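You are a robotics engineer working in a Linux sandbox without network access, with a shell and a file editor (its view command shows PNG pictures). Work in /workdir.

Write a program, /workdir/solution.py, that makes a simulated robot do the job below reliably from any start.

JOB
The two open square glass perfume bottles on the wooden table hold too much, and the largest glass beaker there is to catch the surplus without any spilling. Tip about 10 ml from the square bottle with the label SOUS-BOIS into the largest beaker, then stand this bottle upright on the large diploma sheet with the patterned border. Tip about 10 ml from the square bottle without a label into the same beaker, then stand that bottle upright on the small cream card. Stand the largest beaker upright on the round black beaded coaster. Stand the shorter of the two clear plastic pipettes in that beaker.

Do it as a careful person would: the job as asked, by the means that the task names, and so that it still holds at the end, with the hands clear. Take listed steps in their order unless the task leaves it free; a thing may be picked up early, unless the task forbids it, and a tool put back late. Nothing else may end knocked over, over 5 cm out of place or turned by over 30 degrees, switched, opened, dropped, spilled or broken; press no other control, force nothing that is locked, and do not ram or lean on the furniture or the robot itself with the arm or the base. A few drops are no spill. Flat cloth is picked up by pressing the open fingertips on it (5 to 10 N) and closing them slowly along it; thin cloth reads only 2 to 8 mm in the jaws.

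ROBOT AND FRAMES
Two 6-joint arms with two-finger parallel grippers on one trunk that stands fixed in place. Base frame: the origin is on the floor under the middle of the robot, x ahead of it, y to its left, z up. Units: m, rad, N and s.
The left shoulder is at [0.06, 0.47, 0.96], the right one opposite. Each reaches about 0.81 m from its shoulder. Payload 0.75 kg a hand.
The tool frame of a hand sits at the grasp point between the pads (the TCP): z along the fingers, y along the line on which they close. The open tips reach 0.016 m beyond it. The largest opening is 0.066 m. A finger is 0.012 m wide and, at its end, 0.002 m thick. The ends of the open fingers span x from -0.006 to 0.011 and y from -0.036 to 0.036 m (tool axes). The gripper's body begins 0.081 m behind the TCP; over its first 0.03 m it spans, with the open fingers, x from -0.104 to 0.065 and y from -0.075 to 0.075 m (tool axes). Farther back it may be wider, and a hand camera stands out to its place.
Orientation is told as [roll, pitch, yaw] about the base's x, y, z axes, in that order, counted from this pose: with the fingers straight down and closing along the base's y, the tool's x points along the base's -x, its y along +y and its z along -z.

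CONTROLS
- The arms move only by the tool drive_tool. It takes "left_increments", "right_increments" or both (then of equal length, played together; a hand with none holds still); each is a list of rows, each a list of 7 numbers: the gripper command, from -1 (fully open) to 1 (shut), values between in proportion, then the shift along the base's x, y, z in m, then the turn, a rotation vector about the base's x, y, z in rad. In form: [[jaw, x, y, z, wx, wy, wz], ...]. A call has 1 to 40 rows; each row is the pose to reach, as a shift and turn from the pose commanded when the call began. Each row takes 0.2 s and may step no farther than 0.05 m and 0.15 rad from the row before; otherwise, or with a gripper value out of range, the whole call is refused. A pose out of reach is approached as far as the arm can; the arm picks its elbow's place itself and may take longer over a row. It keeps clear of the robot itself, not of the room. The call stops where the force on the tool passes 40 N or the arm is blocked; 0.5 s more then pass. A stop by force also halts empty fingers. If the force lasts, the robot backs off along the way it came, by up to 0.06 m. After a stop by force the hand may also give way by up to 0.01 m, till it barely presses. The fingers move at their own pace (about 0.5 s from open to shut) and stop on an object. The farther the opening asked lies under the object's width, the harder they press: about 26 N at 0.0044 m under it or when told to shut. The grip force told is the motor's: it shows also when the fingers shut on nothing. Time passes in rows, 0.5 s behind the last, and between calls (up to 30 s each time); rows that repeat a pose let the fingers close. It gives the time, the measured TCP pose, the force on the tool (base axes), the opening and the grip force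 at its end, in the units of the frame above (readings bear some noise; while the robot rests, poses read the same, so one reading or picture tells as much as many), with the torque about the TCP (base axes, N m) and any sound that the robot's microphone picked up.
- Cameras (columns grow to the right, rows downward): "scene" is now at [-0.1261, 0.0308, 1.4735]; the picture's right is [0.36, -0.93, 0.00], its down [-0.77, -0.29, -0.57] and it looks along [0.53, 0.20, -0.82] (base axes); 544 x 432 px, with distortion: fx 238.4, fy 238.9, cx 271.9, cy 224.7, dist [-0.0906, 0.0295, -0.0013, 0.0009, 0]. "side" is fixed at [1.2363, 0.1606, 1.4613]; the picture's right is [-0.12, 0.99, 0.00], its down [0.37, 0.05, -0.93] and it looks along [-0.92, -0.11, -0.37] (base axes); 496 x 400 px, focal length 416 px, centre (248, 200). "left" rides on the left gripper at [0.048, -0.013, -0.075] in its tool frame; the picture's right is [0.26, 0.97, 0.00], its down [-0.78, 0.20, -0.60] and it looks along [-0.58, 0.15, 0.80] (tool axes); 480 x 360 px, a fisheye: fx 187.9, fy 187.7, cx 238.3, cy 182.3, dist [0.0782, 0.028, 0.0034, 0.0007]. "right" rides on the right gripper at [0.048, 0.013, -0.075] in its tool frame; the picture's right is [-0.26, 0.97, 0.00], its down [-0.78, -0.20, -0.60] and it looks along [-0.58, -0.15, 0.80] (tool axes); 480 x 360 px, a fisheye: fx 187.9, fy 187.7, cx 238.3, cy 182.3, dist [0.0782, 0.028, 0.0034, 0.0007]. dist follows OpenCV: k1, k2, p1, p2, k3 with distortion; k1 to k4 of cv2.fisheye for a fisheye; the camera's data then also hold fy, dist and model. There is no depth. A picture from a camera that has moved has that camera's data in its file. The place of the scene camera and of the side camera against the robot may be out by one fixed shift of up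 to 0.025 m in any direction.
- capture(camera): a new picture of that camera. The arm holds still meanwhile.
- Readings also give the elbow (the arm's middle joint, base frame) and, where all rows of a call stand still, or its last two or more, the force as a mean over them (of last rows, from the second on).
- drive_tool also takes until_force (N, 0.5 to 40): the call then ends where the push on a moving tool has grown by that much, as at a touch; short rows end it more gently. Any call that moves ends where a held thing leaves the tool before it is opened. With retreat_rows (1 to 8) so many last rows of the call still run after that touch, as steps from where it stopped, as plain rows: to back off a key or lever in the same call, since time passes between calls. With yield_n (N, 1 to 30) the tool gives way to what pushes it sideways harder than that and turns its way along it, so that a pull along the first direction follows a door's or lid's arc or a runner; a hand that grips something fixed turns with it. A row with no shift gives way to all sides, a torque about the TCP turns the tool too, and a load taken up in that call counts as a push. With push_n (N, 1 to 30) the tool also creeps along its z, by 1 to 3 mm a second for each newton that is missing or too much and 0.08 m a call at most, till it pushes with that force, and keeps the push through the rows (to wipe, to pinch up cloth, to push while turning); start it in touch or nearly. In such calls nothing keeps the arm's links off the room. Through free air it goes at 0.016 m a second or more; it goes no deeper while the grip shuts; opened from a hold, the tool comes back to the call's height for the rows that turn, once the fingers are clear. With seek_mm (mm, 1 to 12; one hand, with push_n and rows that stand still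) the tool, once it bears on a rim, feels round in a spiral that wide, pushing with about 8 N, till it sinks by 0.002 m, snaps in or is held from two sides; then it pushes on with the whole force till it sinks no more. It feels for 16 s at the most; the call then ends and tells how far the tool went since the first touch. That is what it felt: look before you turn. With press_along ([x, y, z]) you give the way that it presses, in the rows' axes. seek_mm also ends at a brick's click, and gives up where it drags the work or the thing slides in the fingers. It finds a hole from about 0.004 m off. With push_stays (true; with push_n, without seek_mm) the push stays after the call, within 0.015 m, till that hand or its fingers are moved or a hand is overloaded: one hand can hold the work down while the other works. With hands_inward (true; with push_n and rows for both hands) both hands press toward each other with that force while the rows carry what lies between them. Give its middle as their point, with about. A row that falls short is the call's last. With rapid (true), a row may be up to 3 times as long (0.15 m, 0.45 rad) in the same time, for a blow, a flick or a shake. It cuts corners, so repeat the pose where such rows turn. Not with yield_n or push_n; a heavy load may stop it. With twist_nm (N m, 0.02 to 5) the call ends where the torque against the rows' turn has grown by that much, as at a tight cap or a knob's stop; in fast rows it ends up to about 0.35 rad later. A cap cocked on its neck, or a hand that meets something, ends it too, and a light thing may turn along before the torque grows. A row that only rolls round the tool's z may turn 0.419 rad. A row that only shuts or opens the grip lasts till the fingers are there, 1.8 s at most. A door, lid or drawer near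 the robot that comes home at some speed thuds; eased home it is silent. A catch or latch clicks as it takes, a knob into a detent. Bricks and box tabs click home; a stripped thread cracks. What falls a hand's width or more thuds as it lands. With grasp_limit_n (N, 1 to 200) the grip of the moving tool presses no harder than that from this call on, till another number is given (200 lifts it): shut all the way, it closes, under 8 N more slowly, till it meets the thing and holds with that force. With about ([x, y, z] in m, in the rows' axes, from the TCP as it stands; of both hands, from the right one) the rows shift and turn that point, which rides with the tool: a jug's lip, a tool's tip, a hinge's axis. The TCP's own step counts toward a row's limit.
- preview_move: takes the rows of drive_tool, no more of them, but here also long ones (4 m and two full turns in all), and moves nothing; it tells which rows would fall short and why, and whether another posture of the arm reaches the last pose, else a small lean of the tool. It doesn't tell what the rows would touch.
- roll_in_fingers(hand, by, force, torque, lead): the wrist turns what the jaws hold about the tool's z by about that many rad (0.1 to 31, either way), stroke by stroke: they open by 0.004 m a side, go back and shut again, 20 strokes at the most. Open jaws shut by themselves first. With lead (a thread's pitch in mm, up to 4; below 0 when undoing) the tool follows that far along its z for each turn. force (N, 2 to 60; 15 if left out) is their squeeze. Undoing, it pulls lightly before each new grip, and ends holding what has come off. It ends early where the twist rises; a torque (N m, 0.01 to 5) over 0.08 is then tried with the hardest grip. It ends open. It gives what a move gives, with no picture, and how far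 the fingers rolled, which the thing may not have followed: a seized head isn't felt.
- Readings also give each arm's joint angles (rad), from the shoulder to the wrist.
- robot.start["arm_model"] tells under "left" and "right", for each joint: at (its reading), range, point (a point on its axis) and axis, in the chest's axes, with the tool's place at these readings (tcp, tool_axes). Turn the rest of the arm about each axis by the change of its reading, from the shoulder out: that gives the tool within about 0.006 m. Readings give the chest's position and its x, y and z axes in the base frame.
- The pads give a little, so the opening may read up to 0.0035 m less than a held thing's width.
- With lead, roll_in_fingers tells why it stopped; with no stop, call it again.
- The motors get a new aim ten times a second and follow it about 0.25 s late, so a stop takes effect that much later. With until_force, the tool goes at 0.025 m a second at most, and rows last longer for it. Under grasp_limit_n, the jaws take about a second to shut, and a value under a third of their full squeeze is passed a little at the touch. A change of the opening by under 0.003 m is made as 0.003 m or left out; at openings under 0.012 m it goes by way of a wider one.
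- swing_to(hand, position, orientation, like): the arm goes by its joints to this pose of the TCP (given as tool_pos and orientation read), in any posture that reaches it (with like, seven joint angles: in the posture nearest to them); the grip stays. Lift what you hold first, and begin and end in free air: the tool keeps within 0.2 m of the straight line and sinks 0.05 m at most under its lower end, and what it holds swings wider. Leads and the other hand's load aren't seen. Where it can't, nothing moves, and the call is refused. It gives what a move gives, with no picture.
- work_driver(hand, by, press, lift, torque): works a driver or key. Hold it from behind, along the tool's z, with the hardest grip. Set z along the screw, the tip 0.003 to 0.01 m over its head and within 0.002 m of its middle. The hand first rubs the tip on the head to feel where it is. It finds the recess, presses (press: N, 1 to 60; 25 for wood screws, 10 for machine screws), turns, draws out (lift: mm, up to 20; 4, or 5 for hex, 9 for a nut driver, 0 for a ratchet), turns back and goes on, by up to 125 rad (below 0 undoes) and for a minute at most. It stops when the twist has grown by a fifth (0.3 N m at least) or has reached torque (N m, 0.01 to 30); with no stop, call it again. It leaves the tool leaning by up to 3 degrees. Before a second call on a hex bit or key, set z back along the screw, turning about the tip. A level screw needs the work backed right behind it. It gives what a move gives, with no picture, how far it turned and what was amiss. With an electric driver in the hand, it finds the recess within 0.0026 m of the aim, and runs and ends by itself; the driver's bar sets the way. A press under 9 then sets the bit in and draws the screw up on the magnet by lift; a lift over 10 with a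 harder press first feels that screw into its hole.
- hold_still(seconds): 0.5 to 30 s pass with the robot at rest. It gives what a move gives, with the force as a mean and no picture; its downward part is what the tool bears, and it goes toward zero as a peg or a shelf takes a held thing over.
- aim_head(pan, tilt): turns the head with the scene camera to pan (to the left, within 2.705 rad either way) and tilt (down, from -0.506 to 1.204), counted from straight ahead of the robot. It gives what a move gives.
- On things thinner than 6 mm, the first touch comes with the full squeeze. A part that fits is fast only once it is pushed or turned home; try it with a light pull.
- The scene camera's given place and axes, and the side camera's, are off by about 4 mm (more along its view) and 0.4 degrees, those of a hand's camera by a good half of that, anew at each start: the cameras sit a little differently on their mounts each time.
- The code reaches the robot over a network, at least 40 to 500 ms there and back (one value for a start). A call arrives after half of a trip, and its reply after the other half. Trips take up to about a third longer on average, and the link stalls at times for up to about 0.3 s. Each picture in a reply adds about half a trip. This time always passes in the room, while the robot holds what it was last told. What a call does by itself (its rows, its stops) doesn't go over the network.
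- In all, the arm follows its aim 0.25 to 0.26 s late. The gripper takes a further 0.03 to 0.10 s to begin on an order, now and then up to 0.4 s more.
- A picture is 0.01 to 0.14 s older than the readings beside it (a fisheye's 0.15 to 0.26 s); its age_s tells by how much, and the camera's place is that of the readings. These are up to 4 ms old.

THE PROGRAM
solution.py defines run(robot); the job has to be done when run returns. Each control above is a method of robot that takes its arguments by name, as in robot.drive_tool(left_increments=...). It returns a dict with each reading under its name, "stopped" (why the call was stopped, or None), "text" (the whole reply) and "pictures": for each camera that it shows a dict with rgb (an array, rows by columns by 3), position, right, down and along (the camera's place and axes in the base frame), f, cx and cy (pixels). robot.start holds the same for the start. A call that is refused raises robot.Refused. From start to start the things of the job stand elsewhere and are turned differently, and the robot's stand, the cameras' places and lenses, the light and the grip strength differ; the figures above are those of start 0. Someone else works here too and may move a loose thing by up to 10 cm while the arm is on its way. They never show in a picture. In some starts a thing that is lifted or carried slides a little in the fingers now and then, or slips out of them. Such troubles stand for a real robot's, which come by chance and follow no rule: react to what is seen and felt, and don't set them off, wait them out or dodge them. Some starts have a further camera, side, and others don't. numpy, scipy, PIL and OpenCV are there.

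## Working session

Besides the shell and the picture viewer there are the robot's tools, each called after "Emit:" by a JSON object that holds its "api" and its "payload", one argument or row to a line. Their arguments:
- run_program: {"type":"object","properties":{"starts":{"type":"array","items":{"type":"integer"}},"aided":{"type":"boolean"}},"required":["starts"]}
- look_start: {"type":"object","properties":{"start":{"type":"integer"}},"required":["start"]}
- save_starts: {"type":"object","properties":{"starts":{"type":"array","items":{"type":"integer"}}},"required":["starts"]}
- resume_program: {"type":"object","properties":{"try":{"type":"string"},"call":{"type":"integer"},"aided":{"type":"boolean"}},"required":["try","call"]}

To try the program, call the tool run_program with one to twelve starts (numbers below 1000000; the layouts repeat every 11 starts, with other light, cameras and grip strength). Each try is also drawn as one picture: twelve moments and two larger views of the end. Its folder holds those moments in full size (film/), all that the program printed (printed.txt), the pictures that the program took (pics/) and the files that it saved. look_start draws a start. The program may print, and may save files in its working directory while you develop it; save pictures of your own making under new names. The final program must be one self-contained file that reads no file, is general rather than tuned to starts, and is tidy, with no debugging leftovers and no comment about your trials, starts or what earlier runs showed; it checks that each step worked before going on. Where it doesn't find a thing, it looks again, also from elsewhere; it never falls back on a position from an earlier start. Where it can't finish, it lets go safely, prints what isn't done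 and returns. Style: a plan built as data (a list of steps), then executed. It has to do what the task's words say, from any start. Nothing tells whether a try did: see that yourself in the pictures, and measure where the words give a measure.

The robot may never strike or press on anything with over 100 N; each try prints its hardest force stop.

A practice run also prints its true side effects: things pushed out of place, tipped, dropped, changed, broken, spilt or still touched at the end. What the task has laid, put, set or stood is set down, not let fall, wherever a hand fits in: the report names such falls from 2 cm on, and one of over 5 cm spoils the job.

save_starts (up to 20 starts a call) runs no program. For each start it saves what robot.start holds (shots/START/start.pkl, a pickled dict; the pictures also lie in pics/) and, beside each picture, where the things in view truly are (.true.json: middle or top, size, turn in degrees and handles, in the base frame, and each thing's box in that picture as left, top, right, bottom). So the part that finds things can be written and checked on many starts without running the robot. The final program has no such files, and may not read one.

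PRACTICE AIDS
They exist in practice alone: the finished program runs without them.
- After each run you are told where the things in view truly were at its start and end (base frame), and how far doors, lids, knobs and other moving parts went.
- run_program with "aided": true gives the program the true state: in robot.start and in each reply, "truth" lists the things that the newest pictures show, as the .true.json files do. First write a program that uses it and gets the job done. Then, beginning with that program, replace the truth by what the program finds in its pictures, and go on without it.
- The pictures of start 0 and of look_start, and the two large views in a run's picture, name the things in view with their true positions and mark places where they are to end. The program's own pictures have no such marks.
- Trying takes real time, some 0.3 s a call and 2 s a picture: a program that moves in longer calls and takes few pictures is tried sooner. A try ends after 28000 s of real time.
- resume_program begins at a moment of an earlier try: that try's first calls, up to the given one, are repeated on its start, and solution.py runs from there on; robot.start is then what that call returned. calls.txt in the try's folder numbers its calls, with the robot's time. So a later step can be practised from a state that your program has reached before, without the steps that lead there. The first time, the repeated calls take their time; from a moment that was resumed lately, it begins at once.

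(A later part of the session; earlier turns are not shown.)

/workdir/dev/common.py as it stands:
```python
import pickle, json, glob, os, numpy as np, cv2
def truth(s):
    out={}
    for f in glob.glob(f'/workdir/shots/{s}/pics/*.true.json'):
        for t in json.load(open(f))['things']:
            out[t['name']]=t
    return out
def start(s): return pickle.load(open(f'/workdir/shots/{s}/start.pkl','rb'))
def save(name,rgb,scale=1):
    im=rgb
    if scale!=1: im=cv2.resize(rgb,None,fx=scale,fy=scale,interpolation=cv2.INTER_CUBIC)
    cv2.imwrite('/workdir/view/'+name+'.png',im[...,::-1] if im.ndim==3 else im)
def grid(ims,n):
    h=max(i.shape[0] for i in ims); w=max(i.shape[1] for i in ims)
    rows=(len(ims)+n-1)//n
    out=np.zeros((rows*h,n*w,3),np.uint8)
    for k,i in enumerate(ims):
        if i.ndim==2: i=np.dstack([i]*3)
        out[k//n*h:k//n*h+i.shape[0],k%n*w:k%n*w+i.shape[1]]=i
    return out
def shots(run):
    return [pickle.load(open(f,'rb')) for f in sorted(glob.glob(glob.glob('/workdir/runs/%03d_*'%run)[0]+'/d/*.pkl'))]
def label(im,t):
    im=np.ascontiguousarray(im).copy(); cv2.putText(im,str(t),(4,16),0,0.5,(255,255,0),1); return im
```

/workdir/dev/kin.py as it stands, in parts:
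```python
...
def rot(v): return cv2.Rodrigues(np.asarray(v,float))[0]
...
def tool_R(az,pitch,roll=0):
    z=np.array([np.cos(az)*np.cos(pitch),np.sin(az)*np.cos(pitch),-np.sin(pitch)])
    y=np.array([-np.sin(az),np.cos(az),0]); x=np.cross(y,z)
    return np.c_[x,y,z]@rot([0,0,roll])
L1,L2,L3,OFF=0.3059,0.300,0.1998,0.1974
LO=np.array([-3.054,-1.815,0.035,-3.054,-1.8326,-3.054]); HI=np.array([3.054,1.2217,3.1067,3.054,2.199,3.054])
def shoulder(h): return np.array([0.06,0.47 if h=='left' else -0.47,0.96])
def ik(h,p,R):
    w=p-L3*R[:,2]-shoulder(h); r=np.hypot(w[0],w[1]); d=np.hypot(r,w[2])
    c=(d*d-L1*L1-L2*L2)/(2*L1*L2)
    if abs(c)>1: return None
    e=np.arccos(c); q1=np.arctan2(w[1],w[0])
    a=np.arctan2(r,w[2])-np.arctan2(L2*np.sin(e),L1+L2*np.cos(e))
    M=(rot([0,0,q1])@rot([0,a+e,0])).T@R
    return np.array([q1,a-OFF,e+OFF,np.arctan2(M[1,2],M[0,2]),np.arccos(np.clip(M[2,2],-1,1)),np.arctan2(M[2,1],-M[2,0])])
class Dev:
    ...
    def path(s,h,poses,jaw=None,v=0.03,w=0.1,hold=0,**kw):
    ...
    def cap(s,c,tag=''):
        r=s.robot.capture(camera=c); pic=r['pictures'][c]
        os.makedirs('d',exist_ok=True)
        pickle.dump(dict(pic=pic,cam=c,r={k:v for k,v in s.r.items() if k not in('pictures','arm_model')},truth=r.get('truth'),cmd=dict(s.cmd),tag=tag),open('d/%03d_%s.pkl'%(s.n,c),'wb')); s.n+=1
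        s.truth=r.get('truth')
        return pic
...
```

View /workdir/view/a.png

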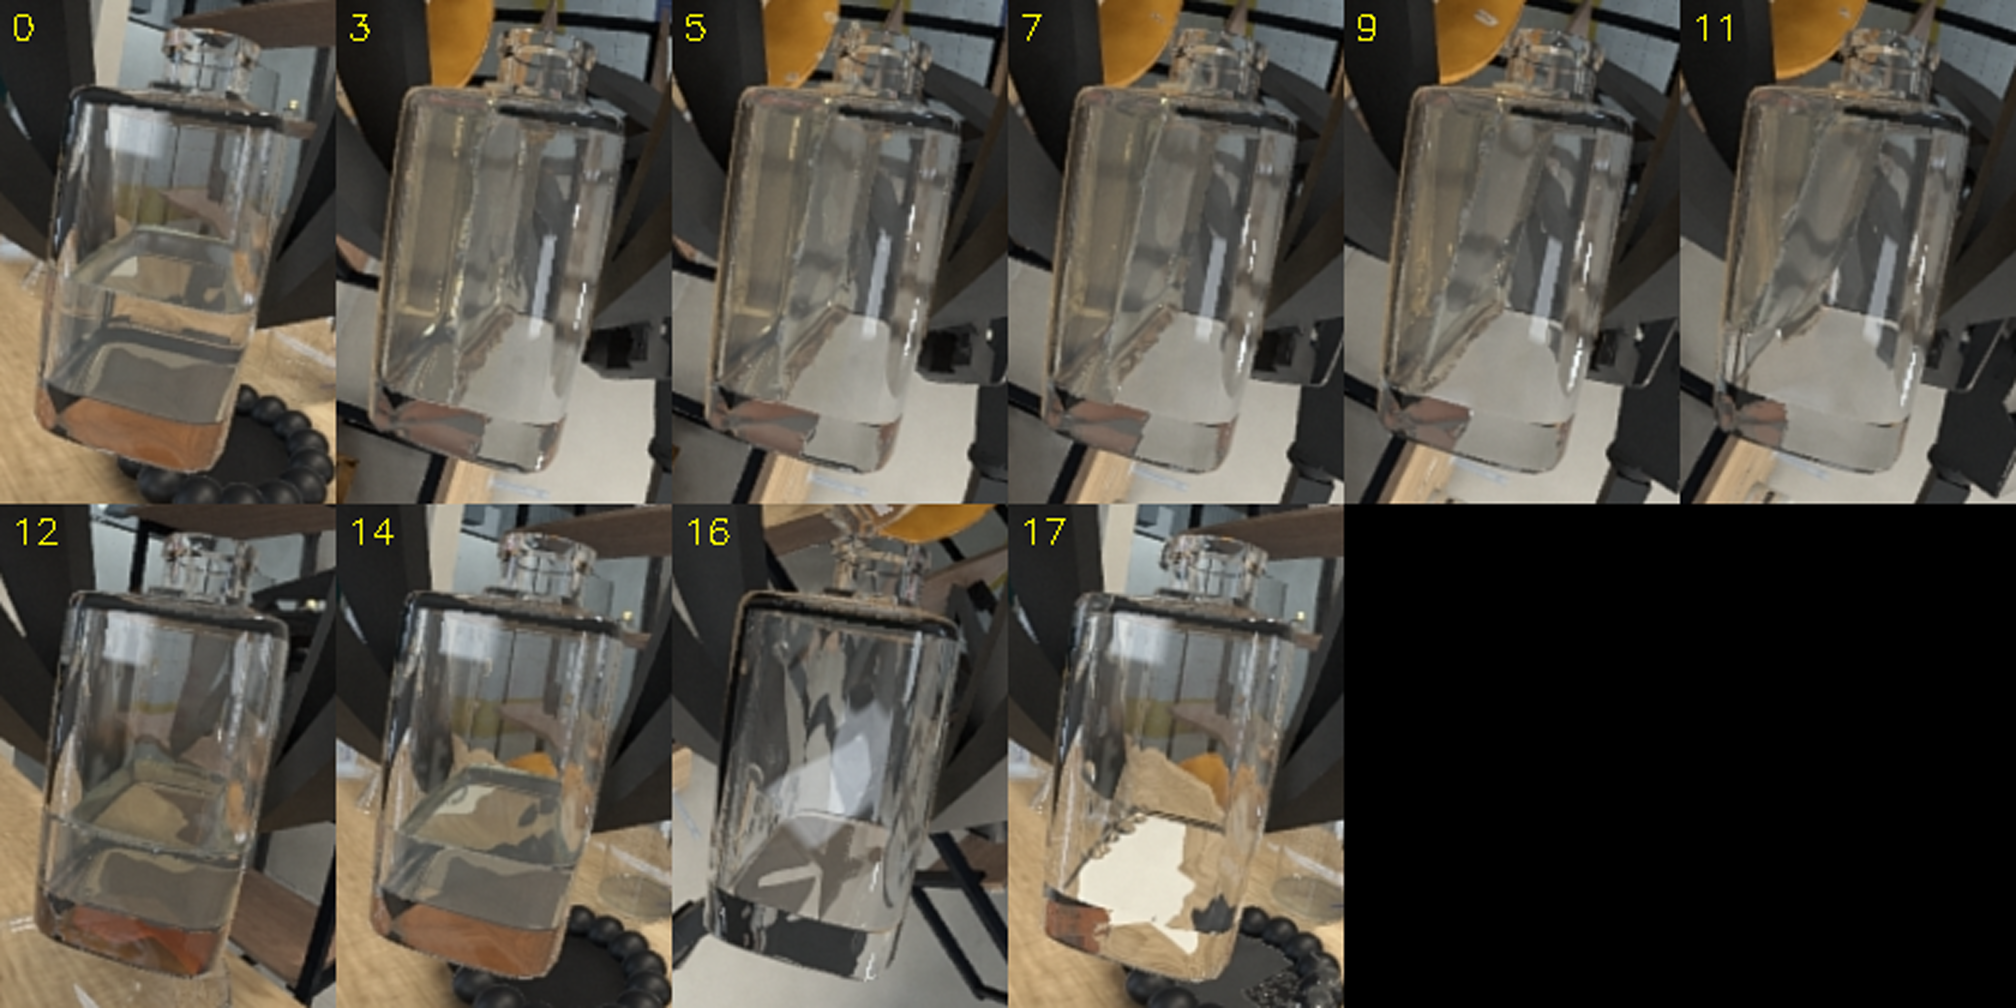

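View /workdir/view/b.png

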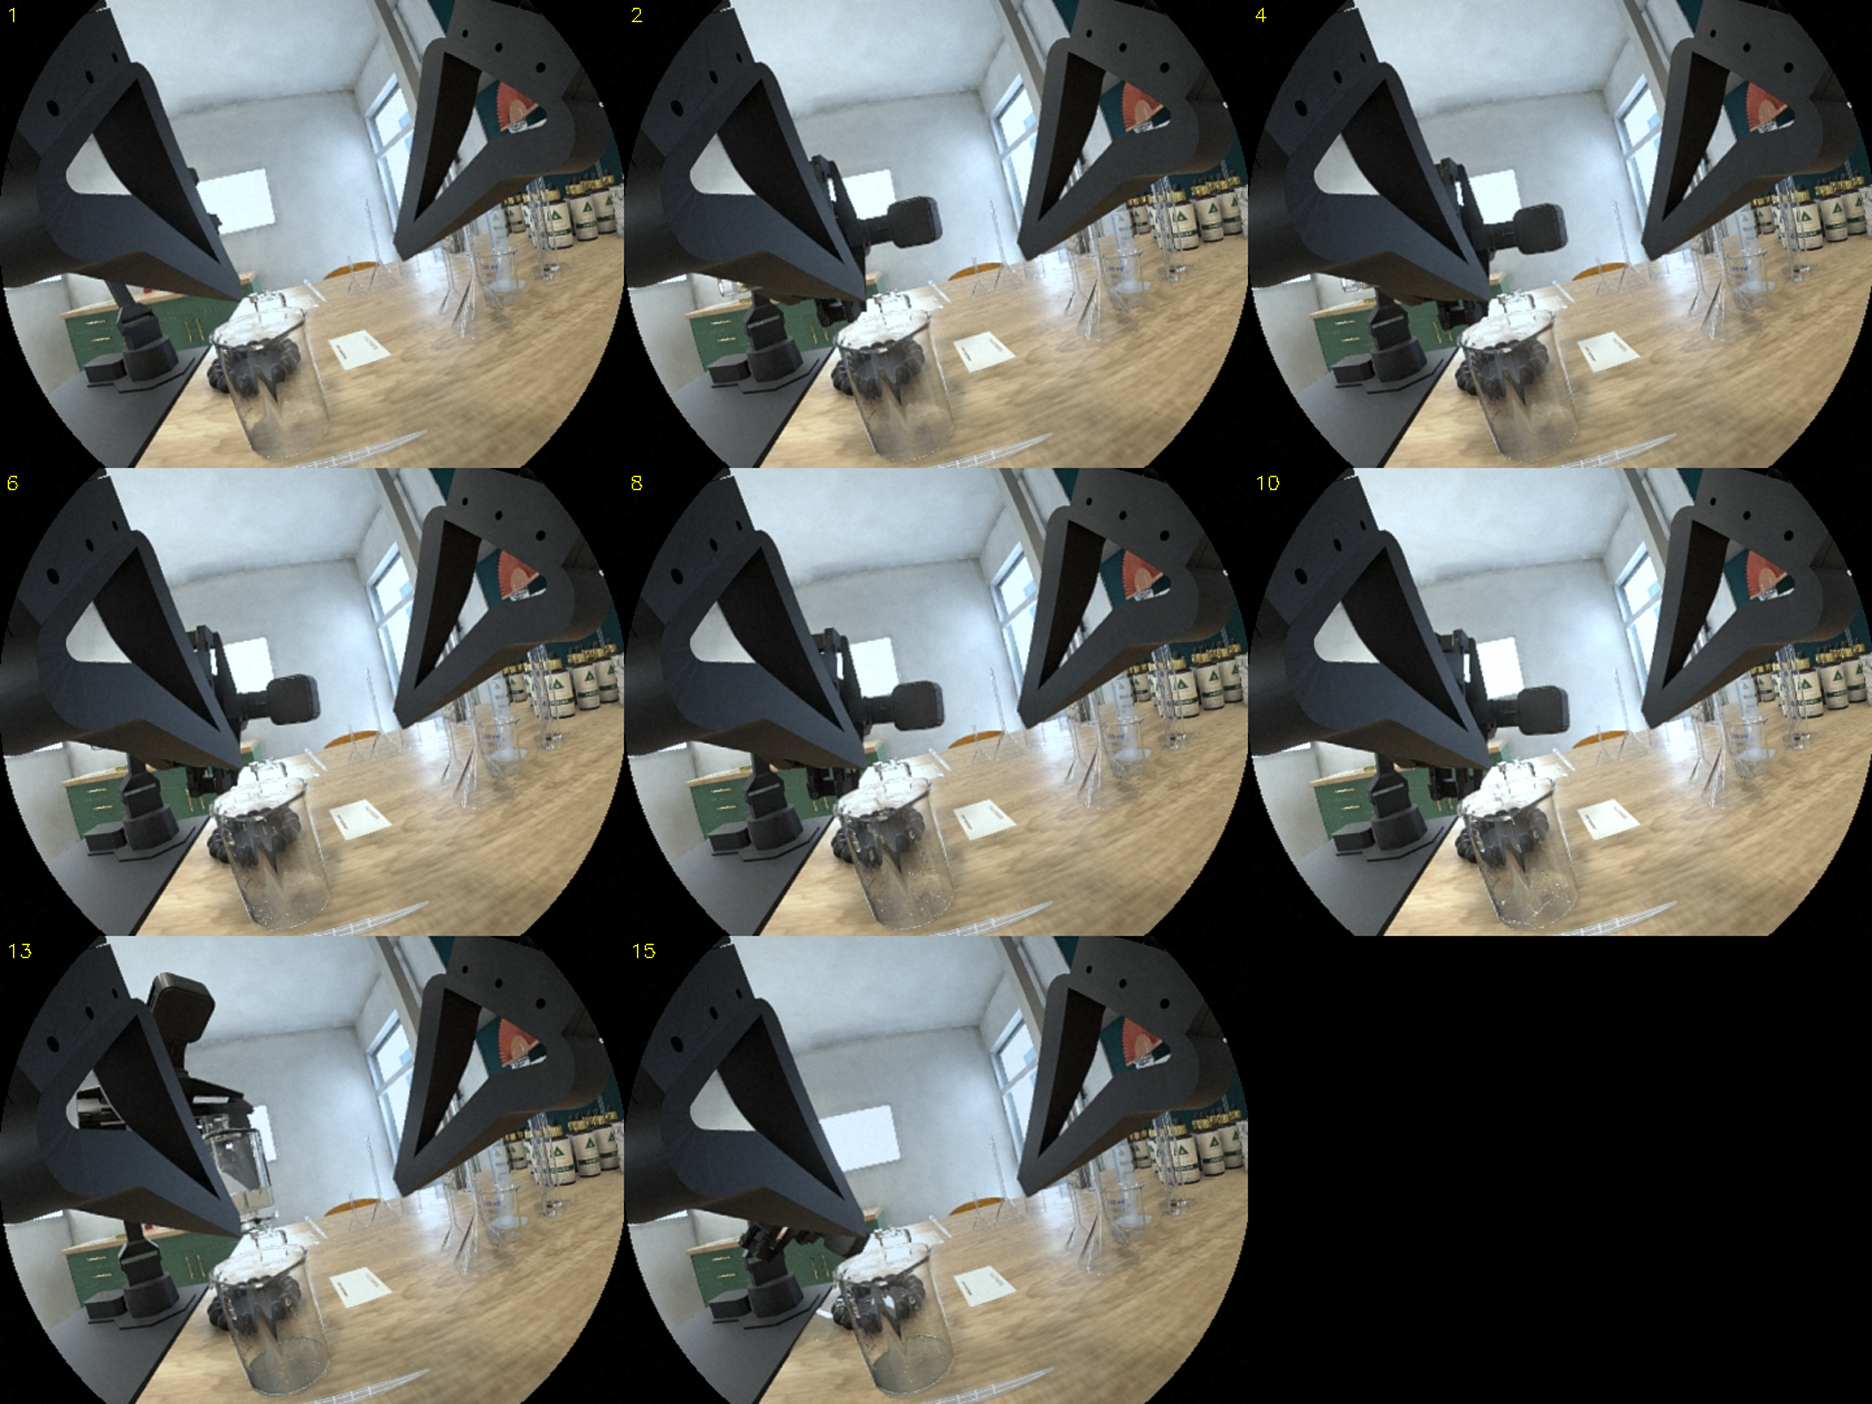

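```bash
cd /workdir/dev; python3 -c "
from common import *
S=shots(4)
save('a',grid([label(s['pic']['rgb'][::-1,::-1][215:360,140:290],i) for i,s in enumerate(S) if s['cam']=='right'],4),3.3)
save('b',grid([label(s['pic']['rgb'][::-1,::-1][0:180,0:290],i) for i,s in enumerate(S) if i in(3,5,7,9,11,16)],3),2.3)
"
```

```text
(no output)
```

View /workdir/view/a.png

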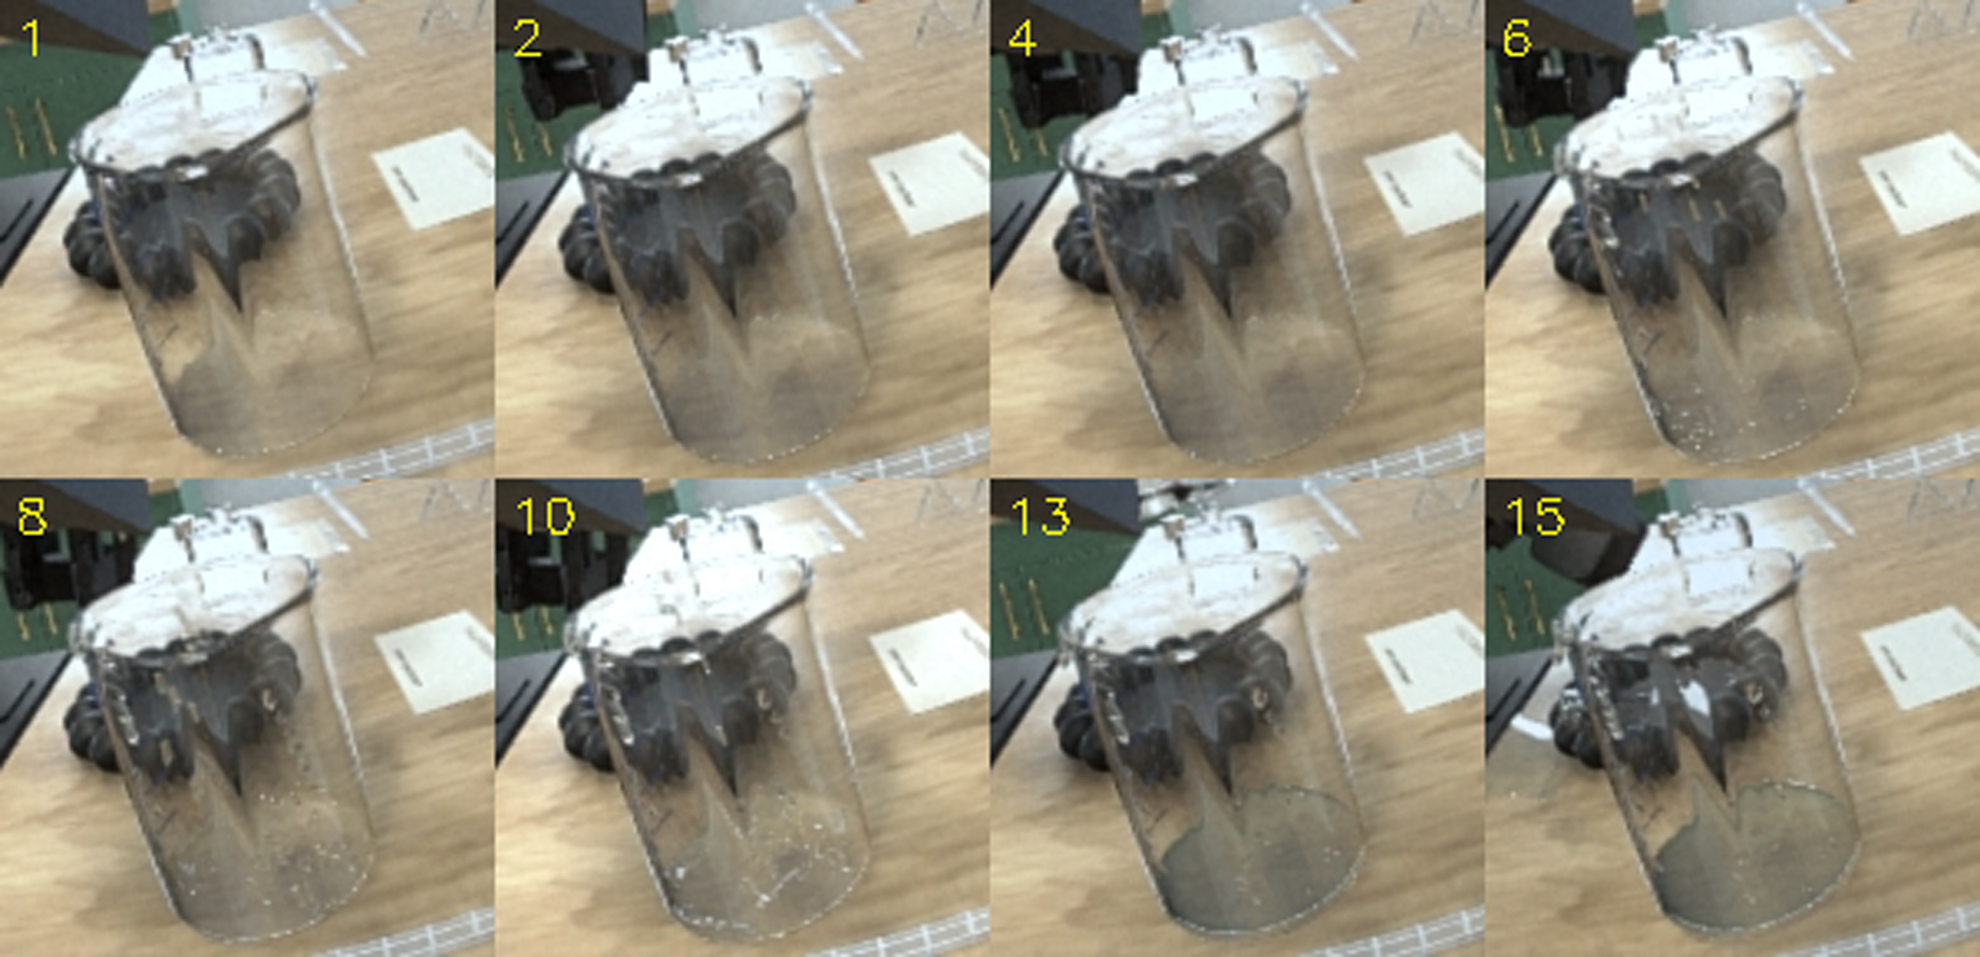

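View /workdir/view/b.png

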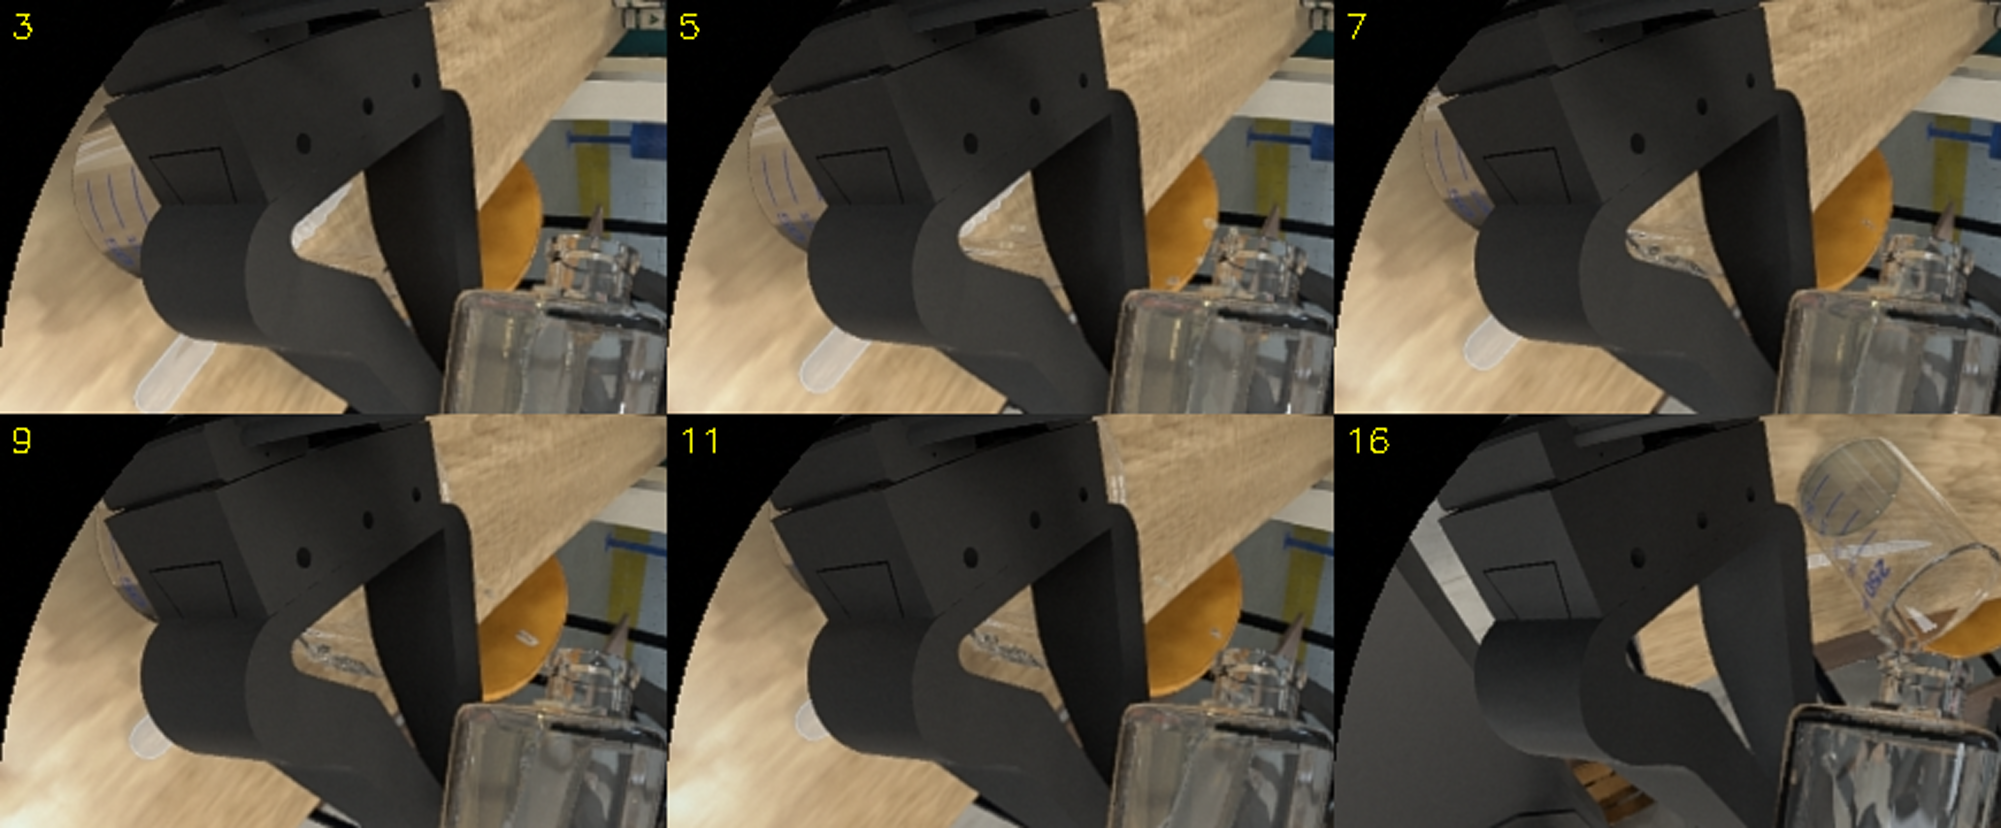

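```bash
cd /workdir/dev; cat >> kin.py <<'EOF'
def fk(h,q):
    Rz=rot([0,0,q[0]]); a=q[1]+OFF; b=q[1]+q[2]
    w=shoulder(h)+Rz@np.array([L1*np.sin(a)+L2*np.sin(b),0,L1*np.cos(a)+L2*np.cos(b)])
    R=Rz@rot([0,b,0])@rot([0,0,q[3]])@rot([0,q[4],0])@rot([0,0,q[5]])
    return w+L3*R[:,2],R
def qread(h,r):
    q=np.delete(r[h+'_joint angles'],2)
    return q*np.array([-1,1,1,-1,1,-1]) if h=='left' else q
BOX=np.array([[x,y,z] for x in(-0.104,0.065) for y in(-0.075,0.075) for z in(-0.081,-0.12)]+[[0,y,0.016] for y in(-.036,.036)])
def safe(h,q,zmin,xmax):
    if q is None or (q<LO+0.1).any() or (q>HI-0.1).any() or q[4]<0.25 or q[2]<0.65: return False
    p,R=fk(h,q); P=p+BOX@R.T
    return P[:,2].min()>zmin and not ((P[:,0]>xmax)&(P[:,2]<1.2)).any() and P[:,0].min()>0.05
def jpath(h,qa,qb):
    n=int(np.abs(qb-qa).max()/0.08)+1
    return [qa+(qb-qa)*k/n for k in range(1,n+1)]
EOF
cat > ../solution.py <<'EOF'
import sys; sys.path.insert(0,'/workdir/dev')
from kin import *
def run(robot):
    d=Dev(robot); T={t['name']:t for t in robot.start['truth']}
    card=np.array(T['scent test card']['centre']); rng=np.random.default_rng(int(robot.start['head pan, tilt'][0]*1000)%1000)
    xmax=card[0]+0.06
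    d.cap('scene'); d.cap('scene')
    for h in ('left','right'):
        q0=q=ik(h,*d.cmd[h]); n=0
        for it in range(200000):
            p=card+[rng.uniform(-0.22,0.02),rng.uniform(-0.25,0.35),rng.uniform(0.11,0.26)]
            v=p-shoulder(h); roll=rng.normal(0,0.3) if n<12 else rng.uniform(2,2.9)*(1 if n<16 else -1)
            qn=ik(h,p,tool_R(np.arctan2(v[1],v[0])+rng.uniform(-1.4,1.4)*(1 if n<12 else 0.4),rng.uniform(0.7,1.6) if n<12 else rng.uniform(0.5,1),roll))
            if not safe(h,qn,1.06,xmax): continue
            P=jpath(h,q,qn)
            if not all(safe(h,x,1.06,xmax) for x in P): continue
            if n==18 and not all(safe(h,x,1.06,xmax) for x in jpath(h,qn,q0)): continue
            d.path(h,[fk(h,x) for x in P],v=0.049,w=0.149); d.cap(h); q=qn; n+=1
            if n==19: break
        d.path(h,[fk(h,x) for x in jpath(h,q,q0)],v=0.049,w=0.149)
EOF
```

```text
(no output)
```

Emit:
{"api": "run_program", "payload": {
  "starts": [0,1,6,8],
  "aided": true
}}

```text
start 0: the program ran to its end; ended at 182 s after 83 calls; force stops 0; side effects: none; picture: runs/005_start0/film.png
truly, at the start (base frame, m): Sous-Bois perfume bottle middle [0.328, 0.284, 0.975], turned -48.0 degrees; large glass beaker middle [0.427, 0.05, 0.988], turned -90.0 degrees; diploma card middle [0.407, 0.462, 0.94], turned -178.0 degrees; unlabelled perfume bottle middle [0.416, 0.338, 0.975], turned 0.0 degrees; scent test card middle [0.52, 0.16, 0.94], turned -90.0 degrees; beaded black coaster middle [0.394, 0.17, 0.951], turned -176.0 degrees; short plastic pipette middle [0.442, 0.001, 0.945], turned -90.0 degrees; perfume bottle cap middle [0.35, 0.6, 0.952], turned -90.0 degrees; long plastic pipette middle [0.525, 0.546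, 0.947], turned -177.0 degrees; small glass funnel middle [0.606, 0.417, 0.985], turned -90.0 degrees; long glass funnel middle [0.675, 0.413, 1.045], turned -90.0 degrees
truly, at the end (base frame, m): Sous-Bois perfume bottle middle [0.328, 0.284, 0.975], turned -48.0 degrees; large glass beaker middle [0.427, 0.05, 0.988], turned -90.0 degrees; diploma card middle [0.407, 0.462, 0.94], turned -178.0 degrees; unlabelled perfume bottle middle [0.416, 0.338, 0.975], turned 0.0 degrees; scent test card middle [0.52, 0.16, 0.94], turned -90.0 degrees; beaded black coaster middle [0.394, 0.17, 0.951], turned -176.0 degrees; short plastic pipette middle [0.442, 0.001, 0.945], turned -90.0 degrees; perfume bottle cap middle [0.35, 0.6, 0.952], turned -90.0 degrees; long plastic pipette middle [0.525, 0.546, 0.947], turned -177.0 degrees; small glass funnel middle [0.606, 0.417, 0.985], turned -90.0 degrees; long glass funnel middle [0.675, 0.413, 1.045], turned -90.0 degrees
96] F [2.4, 3.6, 5.8] gap 0.066 0.1 []
right t125.6 p [0.3481 0.0306 1.0682] e [  3.1   2.7 -22.3] [-1.94  1.11 -0.36] q [ 1.019  0.265  1.393  0.133  0.691 -0.017] F [12.6, 18.4, 5.7] gap 0.066 0.2 []
right t127.4 p [ 0.35   -0.0389  1.0676] e [  2.5   4.9 -16.9] [-1.16  0.77 -0.11] q [ 0.89   0.129  1.543  0.316  0.822 -0.258] F [11.1, 15.3, 2.6] gap 0.066 0.1 []
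right t130.8 p [0.3027 0.0321 1.0852] e [ 0.6 -1.9 -5.5] [-0.46  0.78 -0.43] q [ 1.004  0.398  1.037  0.347  1.257 -1.061] F [-12.4, -20.3, -11.3] gap 0.066 0.0 []
right t135.3 p [ 0.3136 -0.0695  1.1462] e [  2.5   5.8 -13.9] [-1.56  0.95  0.15] q [ 1.101 -0.002  1.433 -0.258  1.086  0.248] F [9.4, 16.4, 10.4] gap 0.066 0.1 []
right t138.1 p [ 0.378  -0.078   1.1095] e [-2.3 -0.4 -4.5] [-0.5   0.17  0.72] q [ 1.129  0.236  1.274 -0.674  1.299  0.815] F [-7.4, -18.0, -10.4] gap 0.066 0.0 []
right t140.8 p [0.3926 0.0254 1.1066] e [-2.6 -1.2 -6.6] [-0.87  0.01 -0.13] q [ 1.038  0.555  0.707 -0.18   1.344  0.581] F [-15.3, -24.2, -13.3] gap 0.066 0.1 []
right t143.3 p [0.3922 0.0259 1.0786] e [  1.6   4.9 -24.8] [-2.47  0.78 -0.14] q [ 1.185  0.553  0.908 -0.691  1.253  0.883] F [11.7, 28.4, 8.6] gap 0.066 0.0 []
right t147.6 p [ 0.4038 -0.0684  1.164 ] e [  5.    5.8 -19.2] [-2.47  0.97 -0.07] q [0.695 0.234 1.093 0.487 1.243 1.33 ] F [17.8, 15.2, 11.9] gap 0.066 0.0 []
right t151.4 p [0.4293 0.0265 1.166 ] e [-0.6 -1.3 -7.5] [-1.66  0.95 -0.48] q [ 0.986  0.466  0.775 -0.195  1.073  2.351] F [-13.7, -19.7, -12.2] gap 0.066 0.1 []
right t153.9 p [0.3404 0.0833 1.1647] e [  6.4   7.1 -26.3] [-3.06  1.1  -0.67] q [1.045 0.358 1.031 0.251 0.789 1.883] F [14.2, 23.2, 10.8] gap 0.066 0.0 []
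right t156.4 p [ 0.3199 -0.0697  1.1498] e [  4.8   6.7 -13. ] [-2.17  1.02 -0.25] q [ 0.815 -0.054  1.571  0.564  0.929  1.812] F [11.3, 13.1, 6.8] gap 0.066 0.0 []
right t167.2 p [ 0.3011 -0.0037  1.1245] e [-0.7 -1.3 -4.9] [-0.69  1.12 -0.09] q [ 1.269  0.159  1.36  -0.567  1.025 -1.67 ] F [-3.8, -18.3, -9.9] gap 0.066 0.0 []
right t171.6 p [ 0.5055 -0.0291  1.1535] e [-1.   0.2 -7.4] [-1.31  1.19  0.45] q [ 0.632  0.55   0.709  0.532  1.143 -2.925] F [-23.5, -17.0, -15.2] gap 0.066 0.0 []
right t174.9 p [ 0.4368 -0.067   1.1274] e [  5.8   6.  -19.7] [-1.41  2.21  0.3 ] q [ 0.862  0.29   1.084 -0.131  1.157 -2.103] F [16.9, 18.2, 8.1] gap 0.066 0.0 []
right t181.4 p [ 0.3061 -0.4699  1.1561] e [ 6.   0.2 -2.4] [-0.06  0.11  0.4 ] q [ 0.002 -0.319  1.578 -0.002  1.892 -0.007] F [13.4, 1.7, 9.5] gap 0.066 0.1 []

start 1: the program ran to its end; ended at 209 s after 84 calls; force stops 0; side effects: none; picture: runs/005_start1/film.png
truly, at the start (base frame, m): Sous-Bois perfume bottle middle [0.289, 0.018, 0.975], turned -41.0 degrees; large glass beaker middle [0.377, -0.2, 0.988], turned -90.0 degrees; diploma card middle [0.357, 0.212, 0.94], turned -178.0 degrees; unlabelled perfume bottle middle [0.354, 0.098, 0.975], turned 157.0 degrees; scent test card middle [0.47, -0.09, 0.94], turned -90.0 degrees; beaded black coaster middle [0.35, -0.1, 0.951], turned -90.0 degrees; short plastic pipette middle [0.392, -0.249, 0.945], turned -90.0 degrees; perfume bottle cap middle [0.3, 0.35, 0.952], turned -90.0 degrees; long plastic pipette middle [0.475, 0.296, 0.947], turned -177.0 degrees; small glass funnel middle [0.556, 0.167, 0.985], turned -90.0 degrees
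truly, at the end (base frame, m): Sous-Bois perfume bottle middle [0.289, 0.018, 0.975], turned -41.0 degrees; large glass beaker middle [0.377, -0.2, 0.988], turned -90.0 degrees; diploma card middle [0.357, 0.212, 0.94], turned -178.0 degrees; unlabelled perfume bottle middle [0.354, 0.098, 0.975], turned 157.0 degrees; scent test card middle [0.47, -0.09, 0.94], turned -90.0 degrees; beaded black coaster middle [0.35, -0.1, 0.951], turned -90.0 degrees; short plastic pipette middle [0.392, -0.249, 0.945], turned -90.0 degrees; perfume bottle cap middle [0.3, 0.35, 0.952], turned -90.0 degrees; long plastic pipette middle [0.475, 0.296, 0.947], turned -177.0 degrees; small glass funnel middle [0.556, 0.167, 0.985], turned -90.0 degrees
189  0.387] F [-9.8, -7.4, -8.3] gap 0.0659 0.1 []
right t133.4 p [ 0.3167 -0.258   1.0919] e [ 4.3  0.9 -6.6] [-0.29  1.31 -0.22] q [ 0.25  -0.096  1.784  0.794  1.628 -1.321] F [13.8, 5.1, 3.2] gap 0.0659 0.2 []
right t138.0 p [ 0.253  -0.1874  1.137 ] e [-0.5 -1.8 -1.3] [0.43 0.2  0.2 ] q [ 0.969 -0.017  1.333  0.005  1.838 -0.058] F [-6.6, -11.4, -10.6] gap 0.0659 0.0 []
right t143.9 p [ 0.3336 -0.2675  1.1439] e [ 3.9  1.4 -7.8] [-0.66  2.03  0.25] q [ 0.241 -0.052  1.527  0.742  1.784 -1.756] F [13.9, 3.3, 6.9] gap 0.0659 0.0 []
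right t148.6 p [ 0.2873 -0.0103  1.1098] e [-0.6 -1.2 -3.9] [-0.32  0.74 -0.02] q [ 0.96   0.337  1.028  0.401  1.466 -0.534] F [-9.6, -14.7, -8.5] gap 0.0659 0.0 []
right t152.5 p [ 0.358  -0.223   1.1677] e [ 5.5  3.1 -9.6] [-0.22  1.7  -0.16] q [ 0.351 -0.037  1.419  0.707  1.607 -1.489] F [13.7, 6.0, 6.7] gap 0.0659 0.0 []
right t156.2 p [ 0.3331 -0.0821  1.1216] e [-0.9 -1.3  0.8] [0.39 0.18 0.42] q [ 0.836 -0.042  1.597  0.37   0.916 -0.665] F [1.5, -0.7, 6.9] gap 0.0659 0.1 []
right t159.8 p [ 0.3473 -0.3266  1.0727] e [ 2.1  0.9 -5.4] [ 0.06  1.25 -0.2 ] q [ 0.148 -0.187  1.824  0.522  1.497 -1.506] F [12.7, 3.7, 3.8] gap 0.0659 0.0 []
right t171.4 p [ 0.4207 -0.2873  1.1551] e [ 3.2  0.6 -9.2] [-1.23  1.87 -0.27] q [ 0.445 -0.38   1.909  0.077  0.677  2.051] F [11.1, 1.6, 4.6] gap 0.0659 0.0 []
right t174.2 p [ 0.3922 -0.2023  1.0915] e [-2.1 -3.4 -4.1] [-0.99  0.37 -0.64] q [ 0.543 -0.15   1.777  0.365  0.942  1.644] F [-10.0, -6.0, -6.8] gap 0.0659 0.1 []
right t176.8 p [ 0.403  -0.3169  1.1005] e [ 1.8  1.7 -6.9] [-0.81  1.1  -0.52] q [ 0.246 -0.253  1.817  0.368  1.126  1.321] F [12.0, 4.7, 4.1] gap 0.0659 0.0 []
right t181.1 p [ 0.4018 -0.0509  1.0896] e [-1.  -2.2 -5.1] [-1.46  1.16 -0.16] q [0.878 0.188 1.381 0.03  0.89  2.356] F [-9.6, -12.5, -4.6] gap 0.0659 0.1 []
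right t193.7 p [0.3437 0.0501 1.1018] e [-0.8 -1.6 -5.7] [-0.87  1.18 -0.02] q [ 1.157  0.424  0.988 -0.286  1.1   -1.733] F [-7.4, -20.3, -9.4] gap 0.0659 0.1 []
right t195.8 p [0.2784 0.0645 1.106 ] e [  0.8   3.1 -18.6] [-2.46  1.32 -0.24] q [ 1.264  0.422  0.944 -0.251  1.22  -1.951] F [-1.8, -5.3, -9.0] gap 0.0659 0.1 []
right t200.2 p [ 0.3483 -0.2974  1.1124] e [ 1.2  1.  -5. ] [-0.91  2.08  0.32] q [ 0.466 -0.469  1.984  0.147  0.993 -2.805] F [9.9, 3.7, 6.6] gap 0.0659 0.1 []
right t209.0 p [ 0.2994 -0.4692  1.1584] e [-1.1  0.8  0.2] [ 0.29 -0.29  0.63] q [ 0.    -0.342  1.588  0.007  1.897 -0.009] F [-8.0, 1.2, -10.8] gap 0.0659 0.0 []

start 6: the program ran to its end; ended at 162 s after 82 calls; force stops 0; side effects: none; picture: runs/005_start6/film.png
truly, at the start (base frame, m): Sous-Bois perfume bottle middle [0.388, -0.036, 0.975], turned -103.0 degrees; large glass beaker middle [0.427, -0.25, 0.988], turned -90.0 degrees; diploma card middle [0.407, 0.162, 0.94], turned -178.0 degrees; unlabelled perfume bottle middle [0.383, 0.047, 0.975], turned -6.0 degrees; scent test card middle [0.52, -0.14, 0.94], turned -90.0 degrees; beaded black coaster middle [0.4, -0.15, 0.951], turned -90.0 degrees; short plastic pipette middle [0.442, -0.299, 0.945], turned -90.0 degrees; perfume bottle cap middle [0.35, 0.3, 0.952], turned -90.0 degrees; long plastic pipette middle [0.525, 0.246, 0.947], turned -177.0 degrees
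truly, at the end (base frame, m): Sous-Bois perfume bottle middle [0.388, -0.036, 0.975], turned -103.0 degrees; large glass beaker middle [0.427, -0.25, 0.988], turned -90.0 degrees; diploma card middle [0.407, 0.162, 0.94], turned -178.0 degrees; unlabelled perfume bottle middle [0.383, 0.047, 0.975], turned -6.0 degrees; scent test card middle [0.52, -0.14, 0.94], turned -90.0 degrees; beaded black coaster middle [0.4, -0.15, 0.951], turned -90.0 degrees; short plastic pipette middle [0.442, -0.299, 0.945], turned -90.0 degrees; perfume bottle cap middle [0.35, 0.3, 0.952], turned -90.0 degrees; long plastic pipette middle [0.525, 0.246, 0.947], turned -177.0 degrees
546 -1.19 ] F [11.7, 4.6, 10.5] gap 0.066 0.1 []
right t99.3 p [ 0.3475 -0.0686  1.1392] e [-0.7 -4.4 -3.8] [-0.22 -0.08  0.05] q [ 0.972 -0.054  1.602 -0.082  0.738  0.035] F [-2.7, -6.3, -0.4] gap 0.066 0.1 []
right t102.5 p [ 0.4097 -0.1638  1.1367] e [-4.5  1.3 -3.5] [-0.27 -0.02  0.76] q [ 0.932  0.164  1.218 -0.52   1.471  0.873] F [-11.1, -14.5, -11.3] gap 0.066 0.0 []
right t104.7 p [ 0.3478 -0.2993  1.0881] e [ 4.1  3.4 -5.8] [-1.03 -0.01  0.26] q [ 0.578 -0.145  1.646 -0.07   1.545  0.916] F [11.8, 8.9, 5.2] gap 0.066 0.1 []
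right t112.1 p [ 0.3243 -0.2993  1.1769] e [-1.6 -0.1 -1. ] [ 0.36  0.98 -0.2 ] q [ 0.501 -0.087  1.279  0.122  1.937 -1.578] F [-12.3, -5.8, -14.1] gap 0.066 0.0 []
right t117.5 p [ 0.3568 -0.0824  1.1755] e [ 0.2 -2.2 -2.5] [-0.4  -0.16 -0.16] q [0.88  0.051 1.267 0.103 1.162 0.154] F [-2.0, -3.5, 1.5] gap 0.066 0.1 []
right t120.8 p [ 0.3126 -0.2976  1.1424] e [ 3.3  7.8 -4.7] [-0.88  0.17  0.56] q [ 0.724 -0.204  1.532 -0.195  1.735  1.107] F [10.2, 9.6, 7.9] gap 0.066 0.2 []
right t123.0 p [ 0.5111 -0.2375  1.1669] e [-4.6 -0.3 -7.1] [-0.33  0.68 -0.15] q [ 0.67   0.206  1.112 -0.531  1.332  0.682] F [-15.5, -11.0, -10.3] gap 0.066 0.0 []
right t127.6 p [ 0.388  -0.1383  1.1631] e [  5.4   3.7 -13.5] [-2.48  1.65 -0.15] q [ 0.698 -0.035  1.422  0.246  1.1    2.096] F [14.4, 11.2, 9.7] gap 0.066 0.1 []
right t130.6 p [ 0.3306 -0.0877  1.11  ] e [ 0.5 -2.  -0.7] [-1.11 -0.13 -0.62] q [ 0.78  -0.035  1.632  0.527  0.951  1.337] F [4.1, 2.6, 7.7] gap 0.066 0.1 []
right t134.8 p [ 0.498  -0.1813  1.1926] e [-4.4 -0.  -7.2] [-1.25  1.17 -0.27] q [ 0.667  0.087  1.253 -0.271  0.977  2.566] F [-14.8, -9.4, -10.7] gap 0.066 0.0 []
right t136.9 p [ 0.4937 -0.2386  1.0776] e [  1.7   1.7 -16.1] [-1.7   2.48 -0.03] q [0.469 0.01  1.665 0.073 0.752 2.538] F [15.8, 9.0, 5.3] gap 0.066 0.1 []
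right t148.2 p [ 0.5038 -0.1831  1.1854] e [-0.4 -1.3 -5.7] [-0.09  1.4   0.23] q [ 0.806  0.115  1.339 -0.815  0.988 -1.267] F [-6.7, -7.0, -3.1] gap 0.066 0.1 []
right t153.2 p [ 0.4594 -0.0476  1.0998] e [-1.7 -0.5 -5.2] [-0.98  1.18  0.06] q [ 0.724  0.414  0.995  0.284  1.154 -2.768] F [-18.1, -15.0, -11.4] gap 0.066 0.2 []
right t156.2 p [ 0.5076 -0.3485  1.1706] e [  8.2   6.1 -12.2] [0.12 2.38 0.69] q [ 0.267  0.052  1.227 -0.005  1.33  -2.058] F [17.5, 4.8, 9.6] gap 0.066 0.0 []
right t162.3 p [ 0.3062 -0.4696  1.1555] e [ 5.6  0.9 -2.9] [-0.12  0.29  0.57] q [ 0.003 -0.318  1.578 -0.003  1.894 -0.003] F [13.2, 2.1, 8.5] gap 0.066 0.1 []

start 8: the program ran to its end; ended at 180 s after 84 calls; force stops 0; side effects: none; picture: runs/005_start8/film.png
truly, at the start (base frame, m): Sous-Bois perfume bottle middle [0.283, 0.249, 0.975], turned 30.0 degrees; large glass beaker middle [0.377, 0.0, 0.988], turned -90.0 degrees; diploma card middle [0.357, 0.412, 0.94], turned -178.0 degrees; unlabelled perfume bottle middle [0.364, 0.257, 0.975], turned 98.0 degrees; scent test card middle [0.47, 0.11, 0.94], turned -90.0 degrees; beaded black coaster middle [0.35, 0.1, 0.951], turned -90.0 degrees; short plastic pipette middle [0.392, -0.049, 0.945], turned -90.0 degrees; perfume bottle cap middle [0.3, 0.55, 0.952], turned -90.0 degrees; long plastic pipette middle [0.475, 0.496, 0.947], turned -177.0 degrees; small glass funnel middle [0.556, 0.367, 0.985], turned -90.0 degrees; long glass funnel middle [0.625, 0.363, 1.045], turned -90.0 degrees
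truly, at the end (base frame, m): Sous-Bois perfume bottle middle [0.283, 0.249, 0.975], turned 30.0 degrees; large glass beaker middle [0.377, 0.0, 0.988], turned -90.0 degrees; diploma card middle [0.357, 0.412, 0.94], turned -178.0 degrees; unlabelled perfume bottle middle [0.364, 0.257, 0.975], turned 98.0 degrees; scent test card middle [0.47, 0.11, 0.94], turned -90.0 degrees; beaded black coaster middle [0.35, 0.1, 0.951], turned -90.0 degrees; short plastic pipette middle [0.392, -0.049, 0.945], turned -90.0 degrees; perfume bottle cap middle [0.3, 0.55, 0.952], turned -90.0 degrees; long plastic pipette middle [0.475, 0.496, 0.947], turned -177.0 degrees; small glass funnel middle [0.556, 0.367, 0.985], turned -90.0 degrees; long glass funnel middle [0.625, 0.363, 1.045], turned -90.0 degrees
8  -0.817] F [-9.3, -13.6, -6.0] gap 0.066 0.2 []
right t102.5 p [ 0.3668 -0.0892  1.1466] e [  2.9   5.2 -16.5] [-1.88  1.04  0.13] q [ 1.134  0.087  1.395 -0.689  1.169  0.34 ] F [7.9, 17.6, 8.4] gap 0.066 0.0 []
right t105.2 p [0.2619 0.0489 1.142 ] e [ 1.2 -2.6 -7.7] [-0.83  0.29 -0.42] q [ 1.213  0.201  1.236 -0.045  0.92  -0.035] F [-5.9, -16.7, -8.8] gap 0.066 0.0 []
right t111.2 p [ 0.3608 -0.0786  1.1246] e [ 0.   1.1 -4.3] [-0.38  0.96 -0.17] q [ 0.609  0.408  1.007  0.845  1.67  -2.012] F [-9.9, -5.8, -4.3] gap 0.066 0.1 []
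right t118.6 p [ 0.3274 -0.1088  1.1682] e [  3.4   5.  -11.9] [-1.56  0.62 -0.02] q [ 0.997 -0.168  1.606 -0.183  0.906  0.466] F [9.3, 12.1, 8.7] gap 0.066 0.0 []
right t122.0 p [ 0.3645 -0.131   1.1332] e [-0.6 -0.1 -3.5] [-0.89  0.15  0.47] q [ 1.058  0.353  0.929 -0.539  1.834  1.038] F [-9.4, -19.5, -13.3] gap 0.066 0.1 []
right t124.9 p [ 0.3074 -0.0812  1.0801] e [  3.2   2.1 -14.7] [-1.6   0.46 -0.6 ] q [ 1.103  0.044  1.536 -0.257  1.119  0.302] F [8.5, 15.4, 6.0] gap 0.066 0.0 []
right t127.4 p [ 0.3822 -0.1136  1.0894] e [-2.7  0.2 -2.7] [-0.32 -0.23  0.08] q [ 0.848  0.342  1.012 -0.031  1.634  0.232] F [-15.3, -16.5, -10.5] gap 0.066 0.1 []
right t134.2 p [ 0.279  -0.0788  1.1438] e [  3.1   4.3 -13.3] [-2.84  1.12 -0.08] q [ 1.07  -0.047  1.452 -0.024  1.171  2.546] F [9.7, 14.8, 9.1] gap 0.066 0.0 []
right t137.0 p [ 0.4554 -0.1359  1.1616] e [-3.9  0.5  1.4] [-1.33  0.75 -0.13] q [0.59  0.019 1.482 0.424 0.785 1.913] F [-1.7, -0.1, 6.0] gap 0.066 0.1 []
right t140.1 p [ 0.4766 -0.1042  1.1725] e [ 0.3  0.1 -4. ] [-1.03  1.12 -0.03] q [ 0.75   0.442  0.658 -0.084  1.487  2.464] F [-18.0, -18.2, -17.3] gap 0.066 0.0 []
right t142.7 p [0.364  0.0247 1.12  ] e [  5.    4.7 -23.4] [-3.04  1.34 -0.94] q [0.988 0.342 1.061 0.108 1.044 1.897] F [15.0, 20.9, 9.3] gap 0.066 0.0 []
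right t153.8 p [0.2891 0.0571 1.1201] e [  2.    4.1 -21. ] [-2.47  1.56  0.24] q [ 1.21   0.321  1.094 -0.166  1.038 -1.843] F [-1.2, -6.0, -9.4] gap 0.066 0.0 []
right t157.0 p [ 0.3809 -0.058   1.1679] e [  4.    7.  -17.8] [-2.04  1.88  0.49] q [ 0.775  0.14   1.23   0.407  1.089 -2.656] F [14.7, 14.7, 9.8] gap 0.066 0.0 []
right t172.3 p [0.3253 0.0817 1.1833] e [ 2.1 -0.3 -6.9] [-1.73  0.18  0.52] q [0.955 0.435 0.857 0.634 1.044 2.786] F [-14.1, -20.5, -12.1] gap 0.066 0.1 []
right t180.3 p [ 0.3056 -0.4682  1.1568] e [ 5.1  1.7 -1.8] [ 0.29  0.23 -0.12] q [ 0.002 -0.319  1.574  0.007  1.897  0.009] F [13.0, 1.6, 9.1] gap 0.066 0.0 []
```

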